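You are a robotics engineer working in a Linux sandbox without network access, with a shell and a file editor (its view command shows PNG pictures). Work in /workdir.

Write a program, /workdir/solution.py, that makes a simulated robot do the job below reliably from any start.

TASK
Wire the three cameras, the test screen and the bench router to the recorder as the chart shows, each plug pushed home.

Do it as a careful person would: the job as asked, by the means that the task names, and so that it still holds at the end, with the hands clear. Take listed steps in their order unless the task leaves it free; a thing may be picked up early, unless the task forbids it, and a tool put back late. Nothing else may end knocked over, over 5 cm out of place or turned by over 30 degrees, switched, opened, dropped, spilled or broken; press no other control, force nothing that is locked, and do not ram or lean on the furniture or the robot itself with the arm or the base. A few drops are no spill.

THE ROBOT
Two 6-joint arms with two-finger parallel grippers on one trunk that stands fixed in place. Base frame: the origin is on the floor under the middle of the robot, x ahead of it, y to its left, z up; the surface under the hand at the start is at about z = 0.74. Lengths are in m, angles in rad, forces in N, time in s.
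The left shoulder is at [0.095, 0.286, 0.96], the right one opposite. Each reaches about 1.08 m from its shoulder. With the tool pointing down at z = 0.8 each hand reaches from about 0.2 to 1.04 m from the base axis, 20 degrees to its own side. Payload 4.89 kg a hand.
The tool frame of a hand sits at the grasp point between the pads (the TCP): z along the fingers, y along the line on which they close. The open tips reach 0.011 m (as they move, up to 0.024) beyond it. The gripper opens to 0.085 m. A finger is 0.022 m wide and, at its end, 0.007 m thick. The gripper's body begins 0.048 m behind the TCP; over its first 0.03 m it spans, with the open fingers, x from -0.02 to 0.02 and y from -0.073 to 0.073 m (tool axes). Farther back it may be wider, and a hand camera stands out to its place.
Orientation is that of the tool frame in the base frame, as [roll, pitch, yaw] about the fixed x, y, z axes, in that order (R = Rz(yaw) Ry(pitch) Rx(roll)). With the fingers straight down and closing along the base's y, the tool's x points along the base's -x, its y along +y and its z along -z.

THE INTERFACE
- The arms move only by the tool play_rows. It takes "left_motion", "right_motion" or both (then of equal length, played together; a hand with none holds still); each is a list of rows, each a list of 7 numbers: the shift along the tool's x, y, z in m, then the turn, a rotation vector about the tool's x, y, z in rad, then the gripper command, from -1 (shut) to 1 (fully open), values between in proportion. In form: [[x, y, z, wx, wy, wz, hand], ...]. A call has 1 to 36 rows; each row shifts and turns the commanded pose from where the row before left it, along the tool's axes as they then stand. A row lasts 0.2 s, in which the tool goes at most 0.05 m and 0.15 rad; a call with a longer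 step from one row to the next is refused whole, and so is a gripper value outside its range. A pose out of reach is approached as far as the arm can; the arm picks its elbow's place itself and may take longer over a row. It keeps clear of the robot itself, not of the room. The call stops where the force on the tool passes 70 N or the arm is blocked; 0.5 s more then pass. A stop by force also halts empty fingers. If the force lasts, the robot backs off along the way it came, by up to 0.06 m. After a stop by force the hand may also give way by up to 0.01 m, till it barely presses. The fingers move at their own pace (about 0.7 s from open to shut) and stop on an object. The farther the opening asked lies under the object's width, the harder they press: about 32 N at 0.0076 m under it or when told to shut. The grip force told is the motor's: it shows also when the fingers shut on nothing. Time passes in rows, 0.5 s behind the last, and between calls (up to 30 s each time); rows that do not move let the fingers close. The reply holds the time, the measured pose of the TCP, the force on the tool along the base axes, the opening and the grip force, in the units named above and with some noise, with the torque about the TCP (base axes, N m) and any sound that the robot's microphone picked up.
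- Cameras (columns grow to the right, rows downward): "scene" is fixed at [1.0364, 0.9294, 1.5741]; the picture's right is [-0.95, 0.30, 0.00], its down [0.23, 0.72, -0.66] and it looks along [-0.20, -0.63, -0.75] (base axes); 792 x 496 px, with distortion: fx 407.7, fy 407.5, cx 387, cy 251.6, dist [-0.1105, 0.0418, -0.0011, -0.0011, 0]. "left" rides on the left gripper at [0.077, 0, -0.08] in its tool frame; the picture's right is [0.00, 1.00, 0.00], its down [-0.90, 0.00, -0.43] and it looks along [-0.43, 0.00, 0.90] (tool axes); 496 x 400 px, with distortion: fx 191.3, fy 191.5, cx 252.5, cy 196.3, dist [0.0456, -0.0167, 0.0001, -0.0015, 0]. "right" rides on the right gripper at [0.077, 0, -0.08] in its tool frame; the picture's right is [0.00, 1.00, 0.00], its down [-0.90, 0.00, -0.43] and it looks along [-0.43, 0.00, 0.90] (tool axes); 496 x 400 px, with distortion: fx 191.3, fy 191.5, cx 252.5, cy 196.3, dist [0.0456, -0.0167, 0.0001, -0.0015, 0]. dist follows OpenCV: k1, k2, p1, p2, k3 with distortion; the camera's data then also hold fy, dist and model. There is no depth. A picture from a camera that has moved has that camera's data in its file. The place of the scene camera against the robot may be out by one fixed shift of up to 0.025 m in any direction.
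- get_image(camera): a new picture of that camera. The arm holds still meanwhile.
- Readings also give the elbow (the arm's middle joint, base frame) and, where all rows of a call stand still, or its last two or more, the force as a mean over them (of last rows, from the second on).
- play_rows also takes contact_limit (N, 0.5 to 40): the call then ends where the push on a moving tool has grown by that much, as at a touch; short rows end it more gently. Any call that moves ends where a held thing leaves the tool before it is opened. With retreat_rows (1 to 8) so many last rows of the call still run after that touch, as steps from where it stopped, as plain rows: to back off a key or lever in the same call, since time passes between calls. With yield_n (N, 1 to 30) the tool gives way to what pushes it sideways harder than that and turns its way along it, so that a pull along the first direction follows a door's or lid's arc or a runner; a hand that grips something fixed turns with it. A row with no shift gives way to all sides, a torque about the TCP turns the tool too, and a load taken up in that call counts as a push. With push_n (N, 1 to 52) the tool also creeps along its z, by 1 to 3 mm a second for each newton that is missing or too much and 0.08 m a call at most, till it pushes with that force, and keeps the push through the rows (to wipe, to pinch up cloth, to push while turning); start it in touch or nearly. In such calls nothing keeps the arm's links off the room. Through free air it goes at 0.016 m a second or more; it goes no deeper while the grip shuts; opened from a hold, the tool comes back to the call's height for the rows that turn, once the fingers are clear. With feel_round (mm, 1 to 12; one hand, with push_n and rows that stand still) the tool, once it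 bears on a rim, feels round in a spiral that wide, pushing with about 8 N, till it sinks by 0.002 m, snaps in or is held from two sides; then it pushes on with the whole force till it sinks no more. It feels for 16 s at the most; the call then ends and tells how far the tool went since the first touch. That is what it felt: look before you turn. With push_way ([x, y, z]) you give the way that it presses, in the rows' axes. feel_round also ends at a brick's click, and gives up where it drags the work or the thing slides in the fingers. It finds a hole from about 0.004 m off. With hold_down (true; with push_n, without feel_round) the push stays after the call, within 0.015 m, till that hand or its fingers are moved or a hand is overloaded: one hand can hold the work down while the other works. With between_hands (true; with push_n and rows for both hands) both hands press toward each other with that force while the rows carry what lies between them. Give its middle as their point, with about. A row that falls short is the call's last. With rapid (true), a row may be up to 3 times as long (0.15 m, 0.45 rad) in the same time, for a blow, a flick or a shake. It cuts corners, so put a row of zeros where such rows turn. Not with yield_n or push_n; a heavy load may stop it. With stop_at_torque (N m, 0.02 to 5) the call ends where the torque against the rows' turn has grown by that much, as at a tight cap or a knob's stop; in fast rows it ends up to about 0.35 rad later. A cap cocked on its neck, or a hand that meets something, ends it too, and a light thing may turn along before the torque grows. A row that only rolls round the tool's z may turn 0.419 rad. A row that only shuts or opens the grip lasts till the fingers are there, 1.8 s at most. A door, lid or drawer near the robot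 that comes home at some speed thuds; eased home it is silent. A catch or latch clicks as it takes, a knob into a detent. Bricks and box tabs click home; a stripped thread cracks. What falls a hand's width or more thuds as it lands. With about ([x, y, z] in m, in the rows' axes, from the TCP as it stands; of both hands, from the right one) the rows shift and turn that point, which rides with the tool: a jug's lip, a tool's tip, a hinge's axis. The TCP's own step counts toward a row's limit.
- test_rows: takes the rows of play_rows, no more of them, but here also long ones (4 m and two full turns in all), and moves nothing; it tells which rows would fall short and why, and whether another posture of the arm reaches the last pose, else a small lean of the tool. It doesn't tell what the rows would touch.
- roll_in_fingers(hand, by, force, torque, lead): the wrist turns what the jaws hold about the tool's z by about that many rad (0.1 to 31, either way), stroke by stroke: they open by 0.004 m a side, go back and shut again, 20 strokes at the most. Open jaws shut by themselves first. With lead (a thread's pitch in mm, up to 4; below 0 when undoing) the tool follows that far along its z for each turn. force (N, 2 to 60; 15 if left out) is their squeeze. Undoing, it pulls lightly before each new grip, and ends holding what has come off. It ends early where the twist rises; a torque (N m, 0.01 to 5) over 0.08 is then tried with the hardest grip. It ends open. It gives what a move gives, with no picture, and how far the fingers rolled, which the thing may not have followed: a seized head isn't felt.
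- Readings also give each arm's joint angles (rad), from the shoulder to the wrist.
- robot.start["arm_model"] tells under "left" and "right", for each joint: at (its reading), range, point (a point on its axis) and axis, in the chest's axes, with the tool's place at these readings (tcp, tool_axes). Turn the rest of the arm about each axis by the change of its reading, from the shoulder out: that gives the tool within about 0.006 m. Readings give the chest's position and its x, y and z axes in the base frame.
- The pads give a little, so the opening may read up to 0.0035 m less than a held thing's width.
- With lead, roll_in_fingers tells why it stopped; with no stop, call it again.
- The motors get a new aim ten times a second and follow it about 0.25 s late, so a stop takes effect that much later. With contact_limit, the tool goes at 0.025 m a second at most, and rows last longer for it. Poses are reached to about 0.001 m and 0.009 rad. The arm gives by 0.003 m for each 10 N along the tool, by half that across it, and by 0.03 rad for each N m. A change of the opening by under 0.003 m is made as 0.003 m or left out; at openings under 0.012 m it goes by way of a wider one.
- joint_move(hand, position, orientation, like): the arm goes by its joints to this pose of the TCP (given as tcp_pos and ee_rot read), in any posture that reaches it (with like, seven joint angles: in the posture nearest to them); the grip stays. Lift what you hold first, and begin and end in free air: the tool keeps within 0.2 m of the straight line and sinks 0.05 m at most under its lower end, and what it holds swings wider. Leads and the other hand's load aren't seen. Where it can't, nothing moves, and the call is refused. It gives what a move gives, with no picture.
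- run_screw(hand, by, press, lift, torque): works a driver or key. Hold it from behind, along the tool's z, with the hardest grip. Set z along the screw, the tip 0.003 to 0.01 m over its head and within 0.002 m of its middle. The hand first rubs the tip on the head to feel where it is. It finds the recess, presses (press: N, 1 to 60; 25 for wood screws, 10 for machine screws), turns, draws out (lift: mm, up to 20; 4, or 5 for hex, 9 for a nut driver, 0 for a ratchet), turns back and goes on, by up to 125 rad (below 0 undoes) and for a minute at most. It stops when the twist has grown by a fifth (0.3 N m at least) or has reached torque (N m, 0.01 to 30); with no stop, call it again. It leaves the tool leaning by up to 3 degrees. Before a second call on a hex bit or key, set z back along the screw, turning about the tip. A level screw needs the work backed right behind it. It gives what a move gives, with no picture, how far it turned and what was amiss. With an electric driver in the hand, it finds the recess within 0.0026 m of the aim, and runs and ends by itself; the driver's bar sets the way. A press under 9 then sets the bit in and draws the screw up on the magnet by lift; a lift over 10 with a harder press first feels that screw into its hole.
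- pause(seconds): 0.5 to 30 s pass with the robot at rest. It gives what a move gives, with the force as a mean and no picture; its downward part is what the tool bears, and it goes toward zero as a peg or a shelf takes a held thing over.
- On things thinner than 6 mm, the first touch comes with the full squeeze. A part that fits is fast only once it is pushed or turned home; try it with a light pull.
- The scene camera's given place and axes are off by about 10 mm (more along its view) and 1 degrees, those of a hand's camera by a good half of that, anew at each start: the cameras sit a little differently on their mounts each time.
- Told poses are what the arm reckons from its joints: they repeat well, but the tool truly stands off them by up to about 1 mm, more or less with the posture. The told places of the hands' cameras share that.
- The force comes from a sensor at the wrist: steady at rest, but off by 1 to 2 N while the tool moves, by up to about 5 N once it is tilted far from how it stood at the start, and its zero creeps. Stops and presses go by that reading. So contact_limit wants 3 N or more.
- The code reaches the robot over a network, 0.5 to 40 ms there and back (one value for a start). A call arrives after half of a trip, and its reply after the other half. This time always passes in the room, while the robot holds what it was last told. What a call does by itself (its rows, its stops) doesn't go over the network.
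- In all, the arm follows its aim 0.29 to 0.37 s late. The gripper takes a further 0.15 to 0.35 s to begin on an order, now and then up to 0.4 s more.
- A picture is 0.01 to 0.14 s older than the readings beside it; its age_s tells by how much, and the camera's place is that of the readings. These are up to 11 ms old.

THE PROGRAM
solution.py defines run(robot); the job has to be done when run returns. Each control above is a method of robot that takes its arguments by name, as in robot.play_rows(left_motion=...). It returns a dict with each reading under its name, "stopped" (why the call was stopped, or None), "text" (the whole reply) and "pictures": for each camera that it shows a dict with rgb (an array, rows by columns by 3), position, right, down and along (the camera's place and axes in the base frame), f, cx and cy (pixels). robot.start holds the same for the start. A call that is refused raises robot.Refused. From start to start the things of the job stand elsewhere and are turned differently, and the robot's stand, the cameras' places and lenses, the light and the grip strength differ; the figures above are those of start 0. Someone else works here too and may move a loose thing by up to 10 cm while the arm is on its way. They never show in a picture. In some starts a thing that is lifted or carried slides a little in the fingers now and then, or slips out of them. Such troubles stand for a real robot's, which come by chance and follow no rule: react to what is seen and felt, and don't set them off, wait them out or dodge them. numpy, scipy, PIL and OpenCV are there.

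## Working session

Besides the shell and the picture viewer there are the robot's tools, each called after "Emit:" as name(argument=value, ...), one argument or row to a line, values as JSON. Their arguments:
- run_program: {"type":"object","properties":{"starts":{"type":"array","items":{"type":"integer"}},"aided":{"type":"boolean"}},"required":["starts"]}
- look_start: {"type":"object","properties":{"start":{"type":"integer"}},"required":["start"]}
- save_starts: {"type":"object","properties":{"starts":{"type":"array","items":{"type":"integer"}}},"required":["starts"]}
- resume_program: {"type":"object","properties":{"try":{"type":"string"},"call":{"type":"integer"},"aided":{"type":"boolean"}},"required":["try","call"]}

Start 0 reads:
time: 0.0
left_tcp_pos: [0.4665, 0.3867, 1.0844]
left_ee_rot: [-3.14, 0.0, 3.141]
left_wrist_force: [0.0, 0.0, 0.0]
left_ft_torque: [0.0, 0.0, 0.0]
left_grip_width: 0.0853
left_grasp_force: 0.1
left_joint angles: [-0.253, -0.248, 0.0, 1.934, 1.688, 1.569, -0.253]
left_elbow: [-0.039, 0.3871, 1.3721]
right_tcp_pos: [0.4743, -0.0062, 1.1043]
right_ee_rot: [-3.142, 0.0, -3.142]
right_wrist_force: [0.0, 0.0, 0.0]
right_ft_torque: [0.0, 0.0, 0.0]
right_grip_width: 0.0853
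right_grasp_force: 0.0
right_joint angles: [0.553, 0.187, 0.0, 1.464, 1.651, 1.571, 0.553]
right_elbow: [0.1228, -0.3731, 1.378]
chest position: [0.0, -0.0, 0.9598]
chest axes: [[1.0, 0.0, 0.0], [0.0, 1.0, 0.0], [0.0, 0.0, 1.0]]
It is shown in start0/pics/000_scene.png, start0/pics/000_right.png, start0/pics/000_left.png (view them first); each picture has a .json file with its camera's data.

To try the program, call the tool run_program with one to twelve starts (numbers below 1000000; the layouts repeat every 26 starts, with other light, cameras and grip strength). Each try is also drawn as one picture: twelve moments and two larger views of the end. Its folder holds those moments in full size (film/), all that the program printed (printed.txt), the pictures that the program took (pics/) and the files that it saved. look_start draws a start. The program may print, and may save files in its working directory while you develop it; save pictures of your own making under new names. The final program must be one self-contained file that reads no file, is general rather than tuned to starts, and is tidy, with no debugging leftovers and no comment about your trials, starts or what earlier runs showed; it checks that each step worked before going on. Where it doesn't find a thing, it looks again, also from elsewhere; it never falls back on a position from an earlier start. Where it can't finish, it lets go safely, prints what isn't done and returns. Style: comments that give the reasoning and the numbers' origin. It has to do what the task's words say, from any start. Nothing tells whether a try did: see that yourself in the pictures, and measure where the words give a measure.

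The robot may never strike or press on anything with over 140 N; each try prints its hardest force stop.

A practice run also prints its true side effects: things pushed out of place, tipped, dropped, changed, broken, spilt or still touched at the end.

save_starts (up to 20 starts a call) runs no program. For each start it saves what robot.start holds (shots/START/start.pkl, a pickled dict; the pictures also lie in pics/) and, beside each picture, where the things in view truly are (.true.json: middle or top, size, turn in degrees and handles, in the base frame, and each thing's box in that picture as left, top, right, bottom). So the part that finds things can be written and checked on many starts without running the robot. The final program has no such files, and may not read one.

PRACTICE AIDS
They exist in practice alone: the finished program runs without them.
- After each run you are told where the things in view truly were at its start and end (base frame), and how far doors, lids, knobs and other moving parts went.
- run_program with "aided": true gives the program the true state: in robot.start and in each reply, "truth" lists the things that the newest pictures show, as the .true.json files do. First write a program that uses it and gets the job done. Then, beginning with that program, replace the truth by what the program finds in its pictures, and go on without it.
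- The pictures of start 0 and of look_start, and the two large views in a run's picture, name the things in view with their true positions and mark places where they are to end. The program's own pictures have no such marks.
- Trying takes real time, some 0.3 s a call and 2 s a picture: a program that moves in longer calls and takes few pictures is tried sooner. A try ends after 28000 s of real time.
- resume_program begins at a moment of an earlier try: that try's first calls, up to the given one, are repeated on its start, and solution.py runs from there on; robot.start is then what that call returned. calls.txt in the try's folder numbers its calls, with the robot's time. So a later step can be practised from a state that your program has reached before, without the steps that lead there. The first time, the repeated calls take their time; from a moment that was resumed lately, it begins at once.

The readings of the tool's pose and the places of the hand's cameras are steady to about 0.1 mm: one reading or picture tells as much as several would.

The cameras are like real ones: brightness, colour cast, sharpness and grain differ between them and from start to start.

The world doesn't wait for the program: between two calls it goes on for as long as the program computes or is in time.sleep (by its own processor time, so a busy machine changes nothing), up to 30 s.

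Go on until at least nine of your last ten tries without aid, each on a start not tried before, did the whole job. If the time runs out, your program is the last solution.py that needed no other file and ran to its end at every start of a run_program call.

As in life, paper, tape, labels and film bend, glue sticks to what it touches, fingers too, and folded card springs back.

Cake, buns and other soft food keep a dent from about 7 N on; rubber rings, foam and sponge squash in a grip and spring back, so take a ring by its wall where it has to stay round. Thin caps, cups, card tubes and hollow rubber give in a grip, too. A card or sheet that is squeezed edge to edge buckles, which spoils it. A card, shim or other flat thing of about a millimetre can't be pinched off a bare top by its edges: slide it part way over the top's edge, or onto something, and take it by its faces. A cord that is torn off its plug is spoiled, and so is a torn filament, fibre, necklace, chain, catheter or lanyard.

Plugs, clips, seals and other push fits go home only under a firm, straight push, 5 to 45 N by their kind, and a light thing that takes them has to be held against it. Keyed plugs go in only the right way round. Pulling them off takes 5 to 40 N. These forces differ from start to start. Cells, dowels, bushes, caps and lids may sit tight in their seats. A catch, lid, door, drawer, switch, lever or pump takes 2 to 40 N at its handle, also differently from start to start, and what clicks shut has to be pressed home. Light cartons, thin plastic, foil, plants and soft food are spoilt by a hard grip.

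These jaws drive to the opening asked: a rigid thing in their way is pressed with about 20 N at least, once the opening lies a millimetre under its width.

```bash
cd /workdir; ls -laR . | head -50; cat start0/pics/*.json; nproc; free -g; python3 -c "import cv2, numpy, scipy; print(cv2.__version__, numpy.__version__, scipy.__version__)"; python3 --version
```

```text
.:
total 16
drwxr-xr-x  4 agent agent 4096 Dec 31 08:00 .
drwxr-xr-x 22 root  root  4096 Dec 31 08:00 ..
drwxr-xr-x  2 agent agent 4096 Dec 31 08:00 pics
drwxr-xr-x  3 agent agent 4096 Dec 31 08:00 start0

./pics:
total 8
drwxr-xr-x 2 agent agent 4096 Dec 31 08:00 .
drwxr-xr-x 4 agent agent 4096 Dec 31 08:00 ..

./start0:
total 12
drwxr-xr-x 3 agent agent 4096 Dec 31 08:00 .
drwxr-xr-x 4 agent agent 4096 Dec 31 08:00 ..
drwxr-xr-x 2 agent agent 4096 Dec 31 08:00 pics

./start0/pics:
total 1320
drwxr-xr-x 2 agent agent   4096 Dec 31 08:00 .
drwxr-xr-x 3 agent agent   4096 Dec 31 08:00 ..
-rw-r--r-- 1 agent agent    271 Jan  1  1970 000_left.json
-rw-r--r-- 1 agent agent 354035 Jan  1  1970 000_left.png
-rw-r--r-- 1 agent agent    273 Jan  1  1970 000_right.json
-rw-r--r-- 1 agent agent 320456 Jan  1  1970 000_right.png
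-rw-r--r-- 1 agent agent    274 Jan  1  1970 000_scene.json
-rw-r--r-- 1 agent agent 648681 Jan  1  1970 000_scene.png
{"position": [0.3885, 0.3872, 1.1646], "right": [-0.0024, 1.0, -0.0012], "down": [0.9028, 0.0027, 0.43], "along": [0.43, -0.0001, -0.9028], "f": 191.3, "cx": 252.5, "cy": 196.3, "fy": 191.5, "dist": [0.0456, -0.0167, 0.0001, -0.0015, 0], "model": "radial", "age_s": 0.02}{"position": [0.3974, -0.0059, 1.1839], "right": [-0.0025, 1.0, 0.0008], "down": [0.9026, 0.002, 0.4305], "along": [0.4305, 0.0018, -0.9026], "f": 191.3, "cx": 252.5, "cy": 196.3, "fy": 191.5, "dist": [0.0456, -0.0167, 0.0001, -0.0015, 0], "model": "radial", "age_s": 0.02}{"position": [1.0364, 0.9294, 1.5741], "right": [-0.9528, 0.3036, 0.0], "down": [0.2284, 0.7169, -0.6587], "along": [-0.2, -0.6276, -0.7524], "f": 407.7, "cx": 387.0, "cy": 251.6, "fy": 407.5, "dist": [-0.1105, 0.0418, -0.0011, -0.0011, 0], "model": "radial", "age_s": 0.05}2
               total        used        free      shared  buff/cache   available
Mem:               3           0           3           0           0           3
Swap:              0           0           0
4.12.0 2.3.5 1.16.1
Python 3.13.15
```

View /workdir/start0/pics/000_scene.png

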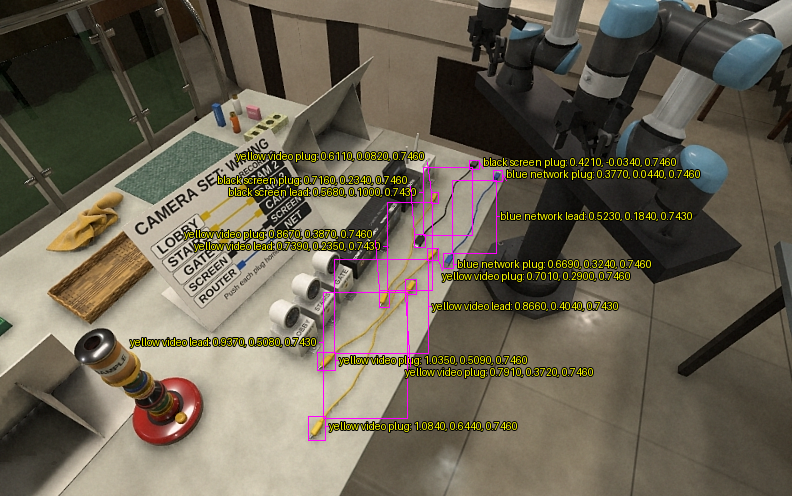

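View /workdir/start0/pics/000_right.png

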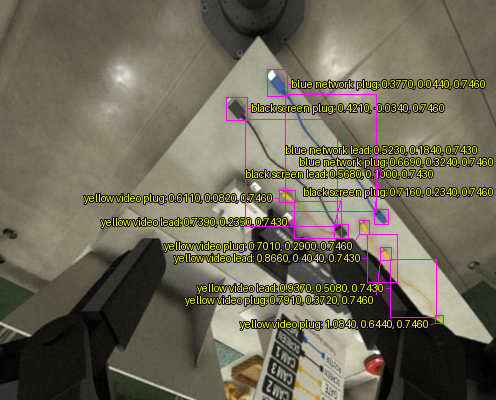

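View /workdir/start0/pics/000_left.png

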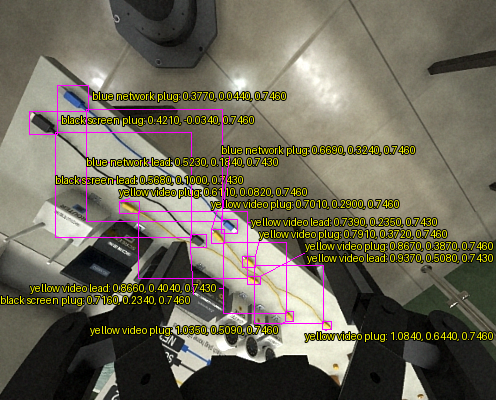

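Emit:
save_starts(
  starts=[0,1,2,3,4,5,6,7,8,9,10,11,12],
)

```text
shots/0: start.pkl, pics/000_scene.true.json, pics/000_right.true.json, pics/000_left.true.json
shots/1: start.pkl, pics/000_scene.true.json, pics/000_right.true.json, pics/000_left.true.json
shots/2: start.pkl, pics/000_scene.true.json, pics/000_right.true.json, pics/000_left.true.json
shots/3: start.pkl, pics/000_scene.true.json, pics/000_right.true.json, pics/000_left.true.json
shots/4: start.pkl, pics/000_scene.true.json, pics/000_right.true.json, pics/000_left.true.json
shots/5: start.pkl, pics/000_scene.true.json, pics/000_right.true.json, pics/000_left.true.json
shots/6: start.pkl, pics/000_scene.true.json, pics/000_right.true.json, pics/000_left.true.json
shots/7: start.pkl, pics/000_scene.true.json, pics/000_right.true.json, pics/000_left.true.json
shots/8: start.pkl, pics/000_scene.true.json, pics/000_right.true.json, pics/000_left.true.json
shots/9: start.pkl, pics/000_scene.true.json, pics/000_right.true.json, pics/000_left.true.json
shots/10: start.pkl, pics/000_scene.true.json, pics/000_right.true.json, pics/000_left.true.json
shots/11: start.pkl, pics/000_scene.true.json, pics/000_right.true.json, pics/000_left.true.json
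shots/12: start.pkl, pics/000_scene.true.json, pics/000_right.true.json, pics/000_left.true.json
```

```bash
cd /workdir; ls -la shots/0 shots/0/pics; cat shots/0/pics/000_scene.true.json; echo; python3 -c "
import pickle
s=pickle.load(open('shots/0/start.pkl','rb'))
for k,v in s.items():
    if k=='pictures':
        for c,p in v.items(): print(c,{a:(b.shape if a=='rgb' else b) for a,b in p.items()})
    else: print(k,v)
"
```

```text
shots/0:
total 2332
drwxr-xr-x  3 agent agent    4096 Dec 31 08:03 .
drwxr-xr-x 15 agent agent    4096 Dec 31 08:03 ..
drwxr-xr-x  2 agent agent    4096 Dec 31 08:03 pics
-rw-r--r--  1 agent agent 2373866 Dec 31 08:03 start.pkl

shots/0/pics:
total 1304
drwxr-xr-x 2 agent agent   4096 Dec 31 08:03 .
drwxr-xr-x 3 agent agent   4096 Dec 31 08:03 ..
-rw-r--r-- 1 agent agent    271 Jan  1  1970 000_left.json
-rw-r--r-- 1 agent agent 346029 Jan  1  1970 000_left.png
-rw-r--r-- 1 agent agent   2868 Jan  1  1970 000_left.true.json
-rw-r--r-- 1 agent agent    273 Jan  1  1970 000_right.json
-rw-r--r-- 1 agent agent 306970 Jan  1  1970 000_right.png
-rw-r--r-- 1 agent agent   2813 Jan  1  1970 000_right.true.json
-rw-r--r-- 1 agent agent    274 Jan  1  1970 000_scene.json
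-rw-r--r-- 1 agent agent 645364 Jan  1  1970 000_scene.png
-rw-r--r-- 1 agent agent   2875 Jan  1  1970 000_scene.true.json
{"time_s": 0.0, "things": [{"name": "yellow video lead", "centre": [0.866, 0.404, 0.743], "corners": [[1.016, 0.496, 0.746], [0.72, 0.303, 0.746], [0.72, 0.303, 0.746], [1.016, 0.496, 0.746]], "top_z": 0.746, "box": [334, 259, 428, 353]}, {"name": "yellow video plug", "centre": [1.035, 0.509, 0.746], "size": [0.013, 0.013, 0.05], "yaw": -57.0, "tilt": 90, "foot_top_z": [0.74, 0.753], "box": [317, 352, 335, 370]}, {"name": "yellow video plug", "centre": [0.701, 0.29, 0.746], "size": [0.013, 0.013, 0.05], "yaw": 124.0, "tilt": 90, "foot_top_z": [0.74, 0.753], "box": [427, 248, 438, 260]}, {"name": "yellow video lead", "centre": [0.937, 0.508, 0.743], "corners": [[1.067, 0.628, 0.746], [1.067, 0.628, 0.746], [0.808, 0.387, 0.746], [0.808, 0.387, 0.746]], "top_z": 0.746, "box": [323, 292, 407, 418]}, {"name": "yellow video plug", "centre": [1.084, 0.644, 0.746], "size": [0.013, 0.013, 0.05], "yaw": -47.0, "tilt": 90, "foot_top_z": [0.74, 0.753], "box": [308, 416, 325, 440]}, {"name": "yellow video plug", "centre": [0.791, 0.372, 0.746], "size": [0.013, 0.013, 0.05], "yaw": 133.0, "tilt": 90, "foot_top_z": [0.74, 0.753], "box": [405, 279, 416, 294]}, {"name": "yellow video lead", "centre": [0.739, 0.235, 0.743], "corners": [[0.853, 0.37, 0.746], [0.853, 0.37, 0.746], [0.626, 0.099, 0.746], [0.626, 0.099, 0.746]], "top_z": 0.746, "box": [387, 202, 432, 290]}, {"name": "yellow video plug", "centre": [0.867, 0.387, 0.746], "size": [0.013, 0.013, 0.05], "yaw": -39.0, "tilt": 90, "foot_top_z": [0.74, 0.753], "box": [379, 290, 389, 307]}, {"name": "yellow video plug", "centre": [0.611, 0.082, 0.746], "size": [0.013, 0.013, 0.05], "yaw": 141.0, "tilt": 90, "foot_top_z":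 [0.74, 0.753], "box": [431, 192, 438, 203]}, {"name": "black screen lead", "centre": [0.568, 0.1, 0.743], "corners": [[0.699, 0.219, 0.746], [0.699, 0.219, 0.746], [0.438, -0.019, 0.746], [0.438, -0.019, 0.746]], "top_z": 0.746, "box": [423, 167, 472, 235]}, {"name": "black screen plug", "centre": [0.716, 0.234, 0.746], "size": [0.021, 0.012, 0.049], "yaw": -48.0, "tilt": 90, "foot_top_z": [0.74, 0.752], "box": [414, 234, 425, 247]}, {"name": "black screen plug", "centre": [0.421, -0.034, 0.746], "size": [0.021, 0.012, 0.049], "yaw": 132.0, "tilt": 90, "foot_top_z": [0.74, 0.752], "box": [469, 160, 479, 169]}, {"name": "blue network lead", "centre": [0.523, 0.184, 0.743], "corners": [[0.652, 0.307, 0.746], [0.652, 0.307, 0.746], [0.394, 0.06, 0.746], [0.394, 0.06, 0.746]], "top_z": 0.747, "box": [452, 180, 496, 253]}, {"name": "blue network plug", "centre": [0.669, 0.324, 0.746], "size": [0.015, 0.013, 0.051], "yaw": -46.0, "tilt": 90, "foot_top_z": [0.74, 0.753], "box": [443, 253, 453, 268]}, {"name": "blue network plug", "centre": [0.377, 0.044, 0.746], "size": [0.015, 0.013, 0.051], "yaw": 134.0, "tilt": 90, "foot_top_z": [0.74, 0.753], "box": [493, 170, 502, 181]}]}
stopped None
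text time: 0.0
left_tcp_pos: [0.4665, 0.3867, 1.0844]
left_ee_rot: [-3.14, 0.0, 3.141]
left_wrist_force: [0.0, 0.0, 0.0]
left_ft_torque: [0.0, 0.0, 0.0]
left_grip_width: 0.0853
left_grasp_force: 0.1
left_joint angles: [-0.253, -0.248, 0.0, 1.934, 1.688, 1.569, -0.253]
left_elbow: [-0.039, 0.3871, 1.3721]
right_tcp_pos: [0.4743, -0.0062, 1.1043]
right_ee_rot: [-3.142, 0.0, -3.142]
right_wrist_force: [0.0, 0.0, 0.0]
right_ft_torque: [0.0, 0.0, 0.0]
right_grip_width: 0.0853
right_grasp_force: 0.0
right_joint angles: [0.553, 0.187, 0.0, 1.464, 1.651, 1.571, 0.553]
right_elbow: [0.1228, -0.3731, 1.378]
chest position: [0.0, -0.0, 0.9598]
chest axes: [[1.0, 0.0, 0.0], [0.0, 1.0, 0.0], [0.0, 0.0, 1.0]]
time 0.0
left_tcp_pos [0.4665, 0.3867, 1.0844]
left_ee_rot [-3.14, 0.0, 3.141]
left_wrist_force [0.0, 0.0, 0.0]
left_ft_torque [0.0, 0.0, 0.0]
left_grip_width 0.0853
left_grasp_force 0.1
left_joint angles [-0.253, -0.248, 0.0, 1.934, 1.688, 1.569, -0.253]
left_elbow [-0.039, 0.3871, 1.3721]
right_tcp_pos [0.4743, -0.0062, 1.1043]
right_ee_rot [-3.142, 0.0, -3.142]
right_wrist_force [0.0, 0.0, 0.0]
right_ft_torque [0.0, 0.0, 0.0]
right_grip_width 0.0853
right_grasp_force 0.0
right_joint angles [0.553, 0.187, 0.0, 1.464, 1.651, 1.571, 0.553]
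right_elbow [0.1228, -0.3731, 1.378]
chest position [0.0, -0.0, 0.9598]
chest axes [[1.0, 0.0, 0.0], [0.0, 1.0, 0.0], [0.0, 0.0, 1.0]]
scene {'position': array([1.0364, 0.9294, 1.5741]), 'right': array([-0.9528,  0.3036,  0.    ]), 'down': array([ 0.2284,  0.7169, -0.6587]), 'along': array([-0.2   , -0.6276, -0.7524]), 'f': 407.7, 'cx': 387.0, 'cy': 251.6, 'fy': 407.5, 'dist': array([-0.1105,  0.0418, -0.0011, -0.0011,  0.    ]), 'model': 'radial', 'age_s': 0.05, 'rgb': (496, 792, 3)}
right {'position': array([ 0.3974, -0.0059,  1.1839]), 'right': array([-2.5e-03,  1.0e+00,  8.0e-04]), 'down': array([0.9026, 0.002 , 0.4305]), 'along': array([ 0.4305,  0.0018, -0.9026]), 'f': 191.3, 'cx': 252.5, 'cy': 196.3, 'fy': 191.5, 'dist': array([ 0.0456, -0.0167,  0.0001, -0.0015,  0.    ]), 'model': 'radial', 'age_s': 0.02, 'rgb': (400, 496, 3)}
left {'position': array([0.3885, 0.3872, 1.1646]), 'right': array([-0.0024,  1.    , -0.0012]), 'down': array([0.9028, 0.0027, 0.43  ]), 'along': array([ 4.300e-01, -1.000e-04, -9.028e-01]), 'f': 191.3, 'cx': 252.5, 'cy': 196.3, 'fy': 191.5, 'dist': array([ 0.0456, -0.0167,  0.0001, -0.0015,  0.    ]), 'model': 'radial', 'age_s': 0.02, 'rgb': (400, 496, 3)}
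arm_model {'left': {'at': [-0.25377, -0.24714, 0.0, 1.93452, 1.68704, 1.56975, -0.25377], 'range': [[-2.96706, 2.96706], [-1.65806, 1.95477], [0.0, 0.0], [0.03491, 2.86234], [-1.15192, 4.76475], [-2.96706, 2.96706], [-3.05433, 3.05433]], 'point': [[0.06, 0.42, 0.0], [0.0946, 0.2864, 0.0], [0.0946, 0.2864, 0.0], [-0.0389, 0.3871, 0.4121], [0.338, 0.4849, 0.3665], [0.3698, 0.3619, 0.3665], [0.4666, 0.3869, 0.2664]], 'axis': [[0.0, 0.0, -1.0], [-0.251, 0.968, 0.0], [0.0, 0.0, 0.0], [-0.251, 0.968, 0.0], [0.251, -0.968, 0.0], [0.968, 0.251, -0.0003], [0.0001, 0.001, 1.0]], 'slides': [False, False, False, False, False, False, False], 'tcp': [0.4666, 0.3868, 0.1244], 'tool_axes': [[-1.0, 0.0, 0.0001], [0.0, 1.0, -0.001], [-0.0001, -0.001, -1.0]]}, 'right': {'at': [0.55362, 0.18658, 0.0, 1.46433, 1.65178, 1.57027, 0.55379], 'range': [[-2.96706, 2.96706], [-1.65806, 1.95477], [0.0, 0.0], [0.03491, 2.86234], [-1.15192, 4.76475], [-2.96706, 2.96706], [-3.05433, 3.05433]], 'point': [[0.06, -0.42, 0.0], [-0.0126, -0.3026, 0.0], [-0.0126, -0.3026, 0.0], [0.1234, -0.3726, 0.4176], [0.4557, -0.1671, 0.3862], [0.389, -0.0591, 0.3862], [0.4741, -0.0065, 0.2863]], 'axis': [[0.0, 0.0, 1.0], [-0.5258, 0.8506, 0.0], [0.0, 0.0, 0.0], [-0.5258, 0.8506, 0.0], [0.5258, -0.8506, 0.0], [-0.8506, -0.5258, -0.0008], [0.0004, 0.0008, -1.0]], 'slides': [False, False, False, False, False, False, False], 'tcp': [0.4741, -0.0063, 0.1442], 'tool_axes': [[-1.0, 0.0001, -0.0004], [0.0001, 1.0, 0.0008], [0.0004, 0.0008, -1.0]]}}
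```

View /workdir/shots/0/pics/000_scene.png

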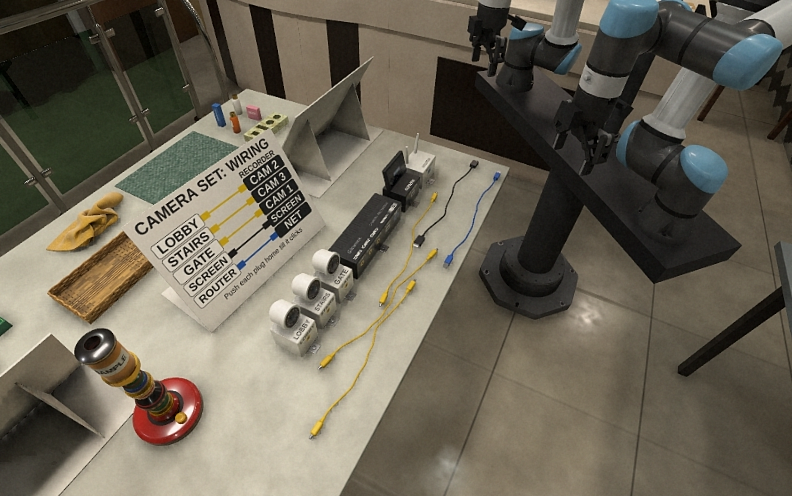

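Emit:
save_starts(
  starts=[13,14,15,16,17,18,19,20,21,22,23,24,25],
)

```text
shots/13: start.pkl, pics/000_scene.true.json, pics/000_right.true.json, pics/000_left.true.json
shots/14: start.pkl, pics/000_scene.true.json, pics/000_right.true.json, pics/000_left.true.json
shots/15: start.pkl, pics/000_scene.true.json, pics/000_right.true.json, pics/000_left.true.json
shots/16: start.pkl, pics/000_scene.true.json, pics/000_right.true.json, pics/000_left.true.json
shots/17: start.pkl, pics/000_scene.true.json, pics/000_right.true.json, pics/000_left.true.json
shots/18: start.pkl, pics/000_scene.true.json, pics/000_right.true.json, pics/000_left.true.json
shots/19: start.pkl, pics/000_scene.true.json, pics/000_right.true.json, pics/000_left.true.json
shots/20: start.pkl, pics/000_scene.true.json, pics/000_right.true.json, pics/000_left.true.json
shots/21: start.pkl, pics/000_scene.true.json, pics/000_right.true.json, pics/000_left.true.json
shots/22: start.pkl, pics/000_scene.true.json, pics/000_right.true.json, pics/000_left.true.json
shots/23: start.pkl, pics/000_scene.true.json, pics/000_right.true.json, pics/000_left.true.json
shots/24: start.pkl, pics/000_scene.true.json, pics/000_right.true.json, pics/000_left.true.json
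shots/25: start.pkl, pics/000_scene.true.json, pics/000_right.true.json, pics/000_left.true.json
```

```bash
cd /workdir; mkdir -p v; cat > mont.py <<'E'
import sys, cv2, numpy as np
def mont(files, out, cols=2, scale=1.0, labels=None):
    ims=[cv2.imread(f) if isinstance(f,str) else f for f in files]
    ims=[cv2.resize(i,None,fx=scale,fy=scale,interpolation=cv2.INTER_CUBIC if scale>1 else cv2.INTER_AREA) for i in ims]
    h=max(i.shape[0] for i in ims); w=max(i.shape[1] for i in ims)
    rows=(len(ims)+cols-1)//cols
    M=np.zeros((rows*h,cols*w,3),np.uint8)
    for k,i in enumerate(ims):
        if i.ndim==2: i=cv2.cvtColor(i,cv2.COLOR_GRAY2BGR)
        i=i.copy()
        if labels: cv2.putText(i,str(labels[k]),(4,16),0,0.55,(0,255,255),2)
        M[k//cols*h:k//cols*h+i.shape[0],k%cols*w:k%cols*w+i.shape[1]]=i
    cv2.imwrite(out,M)
E
python3 -c "
from mont import *
for j in range(0,26,4):
    s=list(range(j+1,min(j+5,26)))
    if s: mont([f'shots/{i}/pics/000_scene.png' for i in s],f'v/sc{j}.png',2,1,s)
"; ls v
```

```text
sc0.png
sc12.png
sc16.png
sc20.png
sc24.png
sc4.png
sc8.png
```

View /workdir/v/sc0.png

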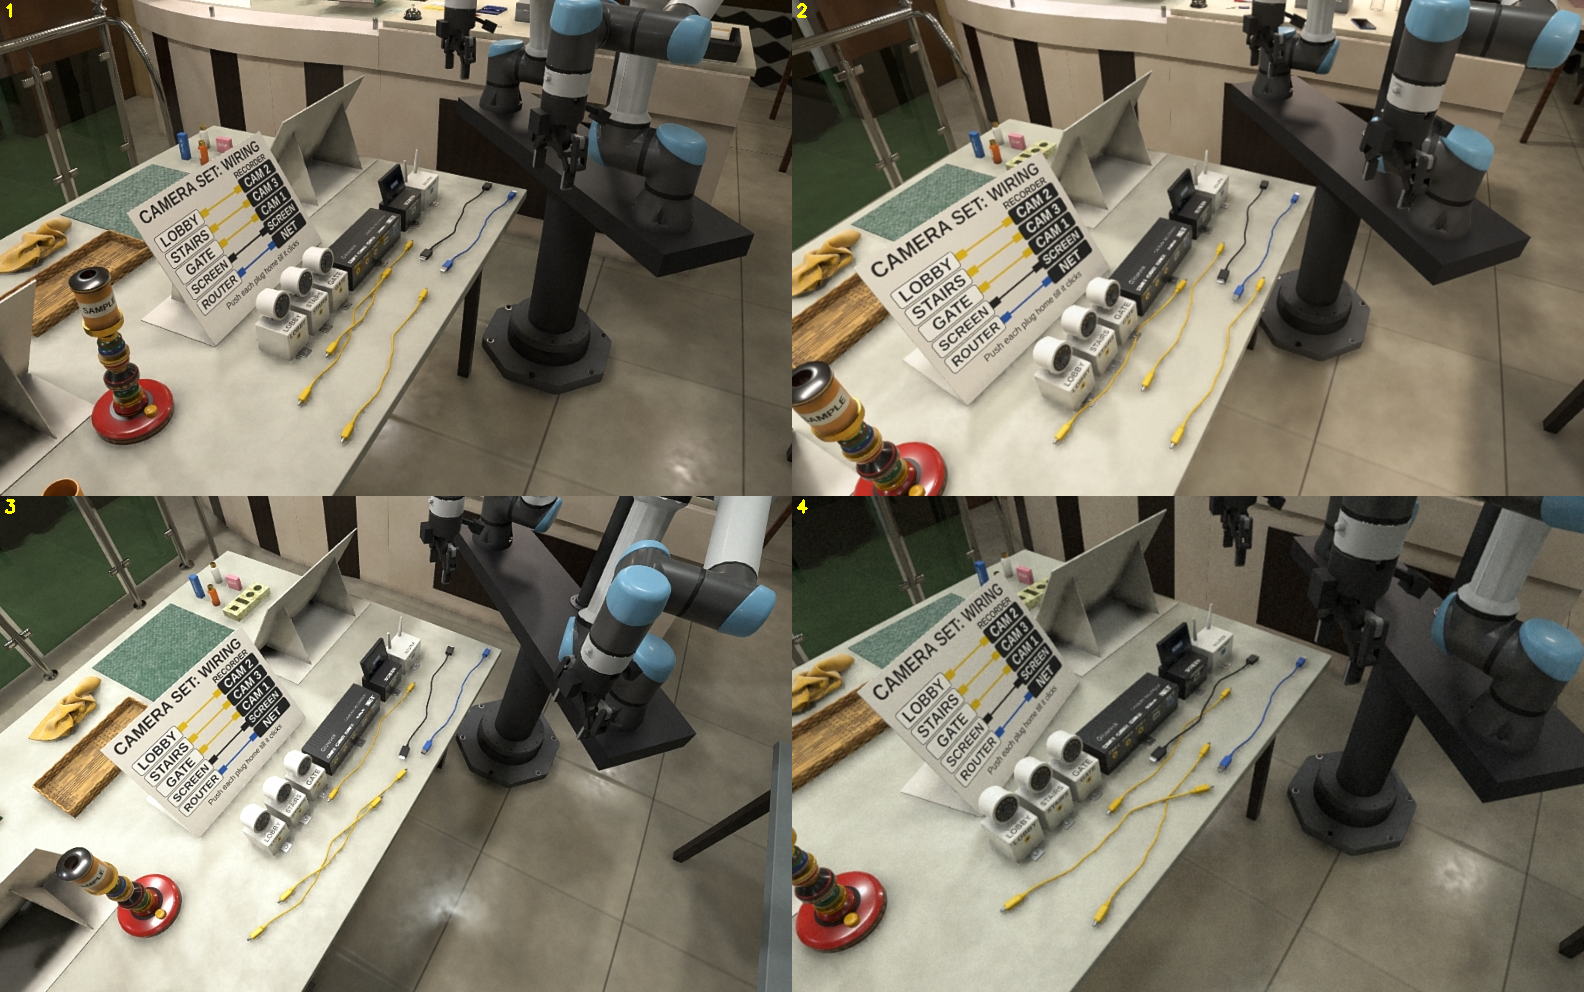

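View /workdir/v/sc4.png

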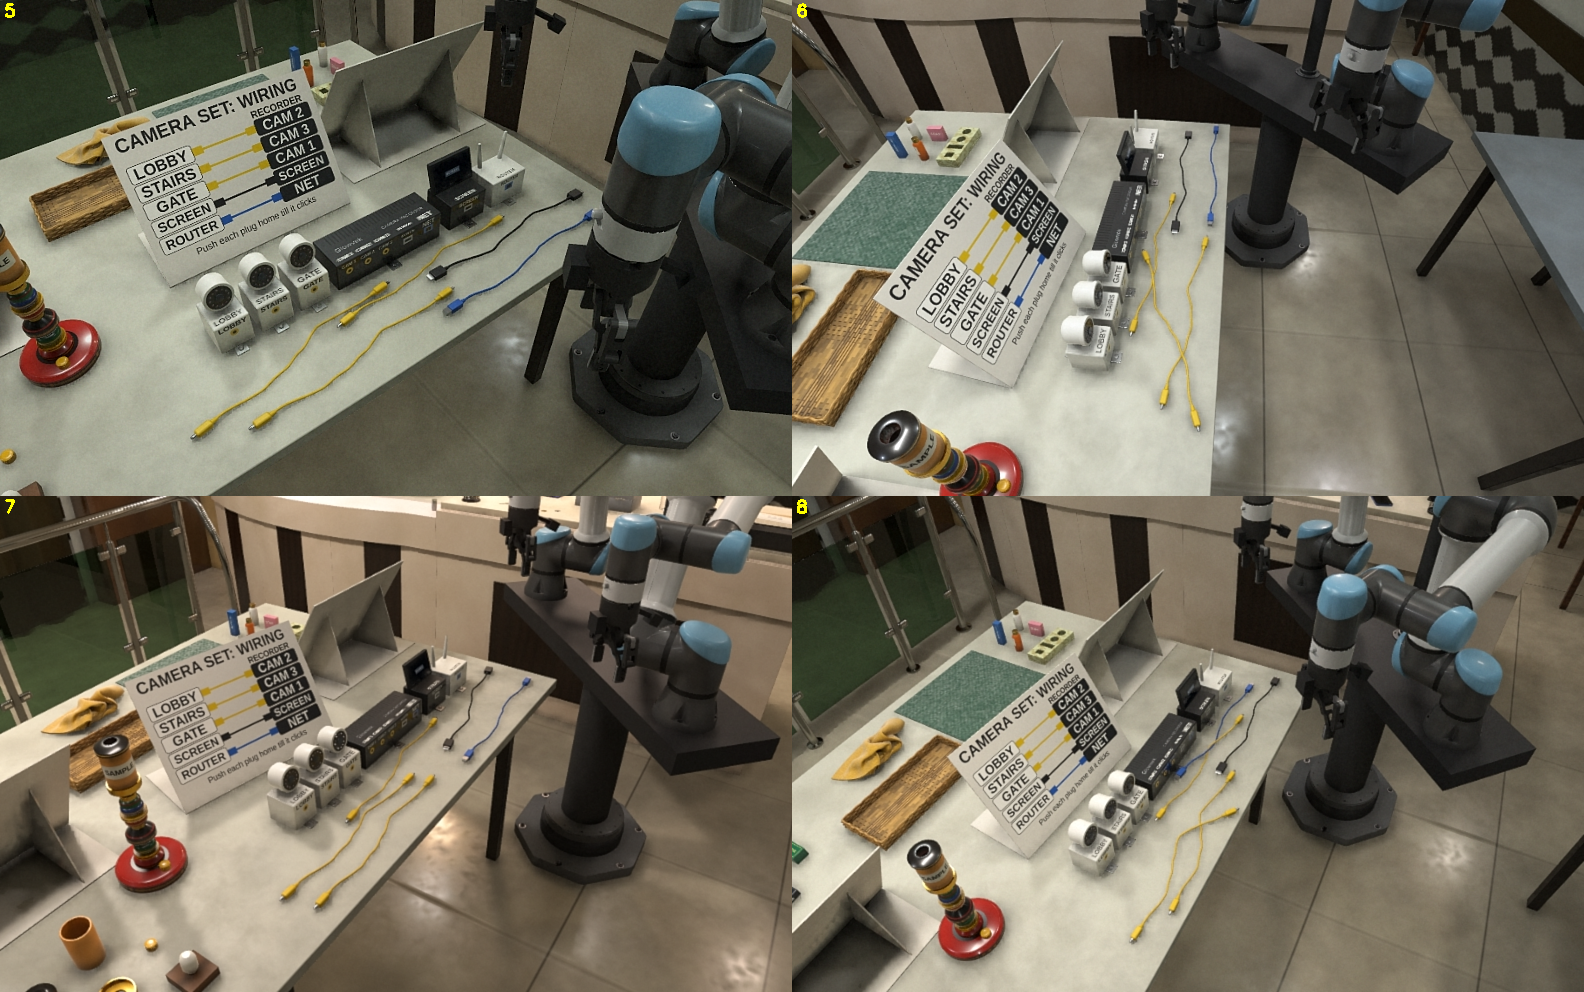

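View /workdir/v/sc8.png

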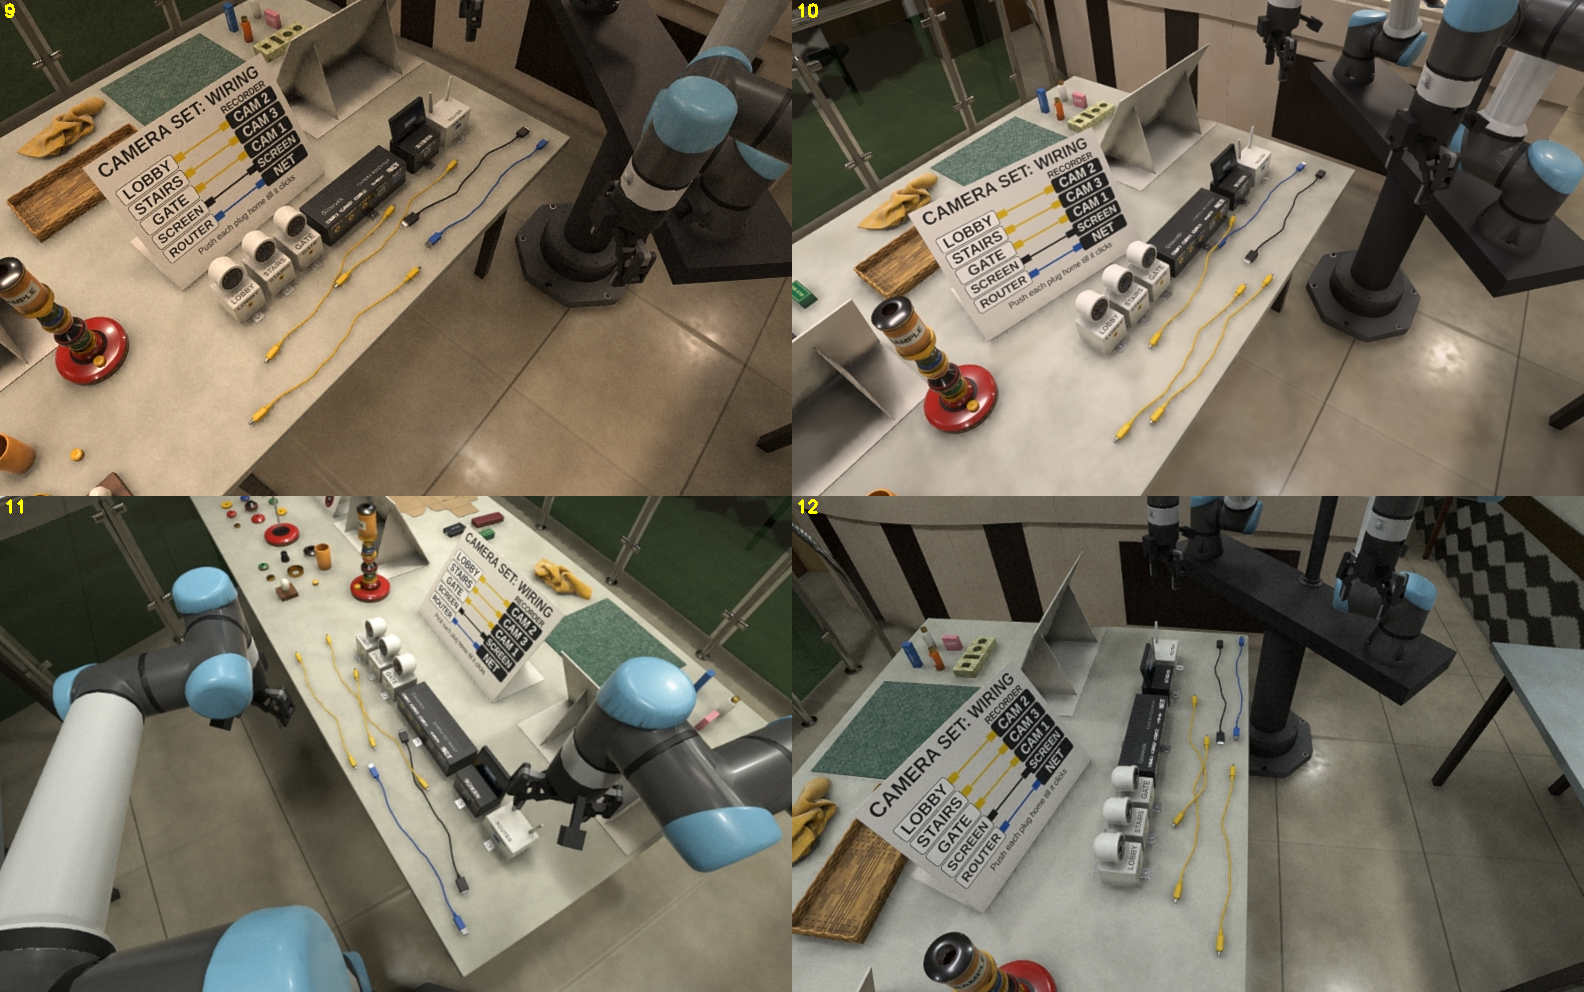

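```bash
cd /workdir; python3 -c "
from mont import *
s=list(range(13,19)); mont([f'shots/{i}/pics/000_scene.png' for i in s],f'v/scA.png',2,0.9,s)
s=list(range(19,26)); mont([f'shots/{i}/pics/000_scene.png' for i in s],f'v/scB.png',2,0.8,s)
"
python3 - <<'E'
import json,pickle,numpy as np
for s in range(26):
    st=pickle.load(open(f'shots/{s}/start.pkl','rb'))
    names=set()
    T={}
    for c in ['scene','left','right']:
        for t in json.load(open(f'shots/{s}/pics/000_{c}.true.json'))['things']:
            T[(t['name'],tuple(t['centre']))]=t
    print(s, st['left_tcp_pos'],st['right_tcp_pos'],st['chest position'][2],len(T),' '.join(f"{t['name'][:3]}({t['centre'][0]:.2f},{t['centre'][1]:.2f},{t['centre'][2]*1000-740:.0f})" for t in T.values() if 'plug' in t['name']))
E
```

```text
0 [0.4665, 0.3867, 1.0844] [0.4743, -0.0062, 1.1043] 0.9598 15 yel(1.03,0.51,6) yel(0.70,0.29,6) yel(1.08,0.64,6) yel(0.79,0.37,6) yel(0.87,0.39,6) yel(0.61,0.08,6) bla(0.72,0.23,6) bla(0.42,-0.03,6) blu(0.67,0.32,6) blu(0.38,0.04,6)
1 [0.517, 0.5747, 1.0651] [0.4707, 0.0587, 1.1015] 0.9598 15 yel(0.96,0.75,6) yel(0.70,0.45,6) yel(1.01,0.65,6) yel(0.75,0.35,7) yel(0.93,0.55,7) yel(0.66,0.26,6) bla(0.64,0.30,6) bla(0.34,0.04,6) blu(0.61,0.36,6) blu(0.30,0.10,6)
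2 [0.3986, 0.5491, 1.047] [0.383, 0.0624, 1.0886] 0.9601 15 yel(0.83,0.69,6) yel(0.54,0.42,6) yel(1.00,0.62,6) yel(0.70,0.36,6) yel(0.84,0.57,6) yel(0.57,0.28,6) bla(0.60,0.36,6) bla(0.34,0.06,6) blu(0.59,0.42,6) blu(0.29,0.15,6)
3 [0.3895, 0.566, 1.0721] [0.4701, 0.0617, 1.063] 0.9601 15 yel(1.07,0.71,6) yel(0.75,0.48,7) yel(1.00,0.65,7) yel(0.67,0.43,6) yel(0.85,0.43,6) yel(0.56,0.16,6) bla(0.64,0.36,6) bla(0.40,0.05,6) blu(0.58,0.36,6) blu(0.29,0.08,6)
4 [0.5557, 0.5144, 1.1066] [0.559, 0.039, 1.0394] 0.96 16 yel(0.92,0.64,6) yel(0.67,0.32,6) yel(1.05,0.59,6) yel(0.70,0.42,7) yel(0.87,0.43,6) yel(0.58,0.15,6) bla(0.77,0.31,6) bla(0.48,0.03,6) blu(0.64,0.36,6) blu(0.37,0.06,6)
5 [0.463, 0.6464, 1.0179] [0.5602, 0.0125, 1.0229] 0.96 16 yel(0.91,0.67,6) yel(0.64,0.37,6) yel(0.99,0.70,6) yel(0.77,0.37,6) yel(0.81,0.45,6) yel(0.55,0.15,6) bla(0.66,0.32,6) bla(0.38,0.04,6) blu(0.62,0.40,6) blu(0.34,0.10,6)
6 [0.5076, 0.4921, 1.0436] [0.5607, -0.0076, 1.0375] 0.9599 16 yel(1.01,0.66,6) yel(0.85,0.29,7) yel(1.03,0.59,6) yel(0.72,0.35,6) yel(0.99,0.43,6) yel(0.68,0.18,6) bla(0.74,0.26,6) bla(0.46,-0.02,6) blu(0.65,0.30,6) blu(0.37,0.01,6)
7 [0.3499, 0.4991, 1.0092] [0.3821, 0.0674, 1.0802] 0.9601 15 yel(0.98,0.75,6) yel(0.71,0.46,6) yel(1.04,0.72,6) yel(0.76,0.44,6) yel(0.90,0.54,6) yel(0.64,0.23,6) bla(0.63,0.33,6) bla(0.41,-0.01,6) blu(0.60,0.39,6) blu(0.33,0.08,6)
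8 [0.5659, 0.5081, 1.0662] [0.4728, -0.0335, 1.1046] 0.96 15 yel(0.91,0.64,6) yel(0.67,0.34,6) yel(1.01,0.67,6) yel(0.71,0.44,7) yel(0.87,0.39,6) yel(0.56,0.14,7) bla(0.68,0.30,6) bla(0.39,0.02,6) blu(0.78,0.28,7) blu(0.48,0.02,6)
9 [0.4353, 0.6412, 1.0086] [0.5591, 0.0419, 1.0168] 0.9602 16 yel(1.00,0.77,6) yel(0.71,0.50,6) yel(0.98,0.65,6) yel(0.74,0.33,6) yel(0.85,0.50,6) yel(0.59,0.20,6) bla(0.70,0.35,6) bla(0.39,0.10,6) blu(0.65,0.41,6) blu(0.35,0.14,6)
10 [0.5159, 0.5112, 1.0992] [0.5602, 0.0166, 1.0667] 0.9601 16 yel(0.97,0.66,6) yel(0.67,0.40,6) yel(1.03,0.68,6) yel(0.74,0.41,6) yel(0.95,0.50,6) yel(0.70,0.19,9) bla(0.68,0.32,6) bla(0.39,0.05,6) blu(0.75,0.26,6) blu(0.43,0.01,6)
11 [0.5377, 0.565, 1.0466] [0.4719, 0.0491, 1.0937] 0.96 15 yel(0.94,0.71,6) yel(0.64,0.45,6) yel(1.03,0.65,6) yel(0.71,0.41,6) yel(0.92,0.53,7) yel(0.63,0.26,7) bla(0.75,0.34,6) bla(0.41,0.12,6) blu(0.63,0.38,6) blu(0.33,0.11,6)
12 [0.3919, 0.4487, 1.0893] [0.5605, -0.0196, 1.008] 0.96 16 yel(1.00,0.70,6) yel(0.71,0.42,6) yel(0.99,0.57,6) yel(0.69,0.32,7) yel(0.89,0.45,7) yel(0.62,0.18,6) bla(0.65,0.32,6) bla(0.39,0.03,6) blu(0.61,0.34,6) blu(0.32,0.06,6)
13 [0.5758, 0.5588, 1.0295] [0.5564, -0.0691, 1.0095] 0.96 16 yel(0.96,0.63,6) yel(0.68,0.35,6) yel(1.03,0.48,6) yel(0.69,0.29,7) yel(0.94,0.41,7) yel(0.60,0.21,6) bla(0.81,0.27,6) bla(0.48,0.03,6) blu(0.72,0.24,6) blu(0.44,-0.05,6)
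14 [0.5623, 0.5019, 1.1023] [0.558, 0.0534, 1.0369] 0.9599 16 yel(1.01,0.68,6) yel(0.72,0.41,6) yel(1.09,0.61,6) yel(0.80,0.33,6) yel(0.84,0.41,6) yel(0.53,0.17,7) bla(0.63,0.29,6) bla(0.43,-0.05,6) blu(0.64,0.36,6) blu(0.37,0.06,6)
15 [0.4431, 0.5476, 1.0232] [0.4717, 0.0476, 1.0799] 0.9601 15 yel(1.02,0.70,6) yel(0.73,0.42,6) yel(1.07,0.62,6) yel(0.75,0.38,6) yel(0.92,0.49,6) yel(0.65,0.20,6) bla(0.70,0.29,6) bla(0.41,0.02,6) blu(0.61,0.34,6) blu(0.34,0.05,6)
16 [0.5643, 0.5643, 1.084] [0.5592, -0.0342, 1.097] 0.9597 16 yel(0.98,0.71,6) yel(0.72,0.41,6) yel(1.02,0.56,6) yel(0.70,0.33,7) yel(0.93,0.43,7) yel(0.63,0.18,6) bla(0.81,0.33,6) bla(0.53,0.04,6) blu(0.62,0.33,6) blu(0.32,0.06,6)
17 [0.4145, 0.6306, 1.1079] [0.4722, 0.0421, 1.1042] 0.96 15 yel(0.99,0.65,6) yel(0.67,0.41,6) yel(0.99,0.78,6) yel(0.73,0.48,6) yel(0.89,0.47,6) yel(0.59,0.20,6) bla(0.70,0.39,6) bla(0.41,0.12,6) blu(0.63,0.44,6) blu(0.36,0.14,6)
18 [0.4419, 0.5714, 1.0044] [0.5601, 0.0023, 1.0545] 0.96 16 yel(0.97,0.70,6) yel(0.69,0.42,6) yel(1.03,0.63,6) yel(0.72,0.38,6) yel(0.86,0.43,6) yel(0.58,0.14,6) bla(0.68,0.29,6) bla(0.39,0.02,6) blu(0.66,0.35,6) blu(0.37,0.06,6)
19 [0.5015, 0.5914, 1.0291] [0.5606, 0.0012, 1.0758] 0.9601 16 yel(0.99,0.70,6) yel(0.73,0.41,6) yel(1.03,0.69,6) yel(0.72,0.45,6) yel(0.96,0.50,6) yel(0.69,0.22,7) bla(0.77,0.28,9) bla(0.45,0.04,6) blu(0.64,0.33,6) blu(0.36,0.04,6)
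20 [0.4032, 0.4429, 1.052] [0.4748, -0.0036, 1.097] 0.9598 15 yel(1.09,0.67,6) yel(0.74,0.48,6) yel(1.07,0.71,6) yel(0.80,0.42,6) yel(0.94,0.53,7) yel(0.64,0.28,6) bla(0.65,0.37,6) bla(0.37,0.08,6) blu(0.61,0.42,6) blu(0.33,0.14,6)
21 [0.4491, 0.5977, 1.0442] [0.5599, 0.029, 1.0509] 0.9601 16 yel(1.01,0.70,6) yel(0.66,0.51,6) yel(0.91,0.72,6) yel(0.63,0.44,6) yel(0.85,0.50,6) yel(0.53,0.26,6) bla(0.58,0.37,6) bla(0.35,0.04,6) blu(0.57,0.43,6) blu(0.29,0.14,6)
22 [0.4666, 0.441, 1.0579] [0.5583, -0.0561, 1.041] 0.96 16 yel(1.03,0.52,6) yel(0.70,0.29,6) yel(1.07,0.64,6) yel(0.78,0.37,6) yel(0.89,0.38,6) yel(0.61,0.09,6) bla(0.73,0.25,6) bla(0.44,-0.03,6) blu(0.67,0.33,6) blu(0.38,0.04,6)
23 [0.4699, 0.444, 1.0616] [0.5595, 0.018, 1.0679] 0.9598 16 yel(1.01,0.69,6) yel(0.70,0.43,6) yel(1.03,0.62,6) yel(0.79,0.31,6) yel(0.83,0.42,6) yel(0.57,0.12,6) bla(0.69,0.33,6) bla(0.43,0.02,6) blu(0.64,0.33,6) blu(0.34,0.05,6)
24 [0.4306, 0.5143, 1.0486] [0.5581, 0.0504, 1.0247] 0.96 16 yel(1.09,0.69,6) yel(0.77,0.45,6) yel(1.00,0.70,6) yel(0.76,0.38,6) yel(0.88,0.40,6) yel(0.58,0.15,6) bla(0.78,0.31,6) bla(0.50,0.03,6) blu(0.66,0.35,6) blu(0.38,0.05,6)
25 [0.4029, 0.5248, 1.0747] [0.4712, 0.053, 1.0073] 0.9602 15 yel(1.10,0.65,6) yel(0.76,0.44,6) yel(1.02,0.63,6) yel(0.79,0.31,6) yel(0.85,0.43,6) yel(0.61,0.11,6) bla(0.70,0.28,6) bla(0.46,-0.03,6) blu(0.64,0.34,6) blu(0.36,0.05,6)
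```

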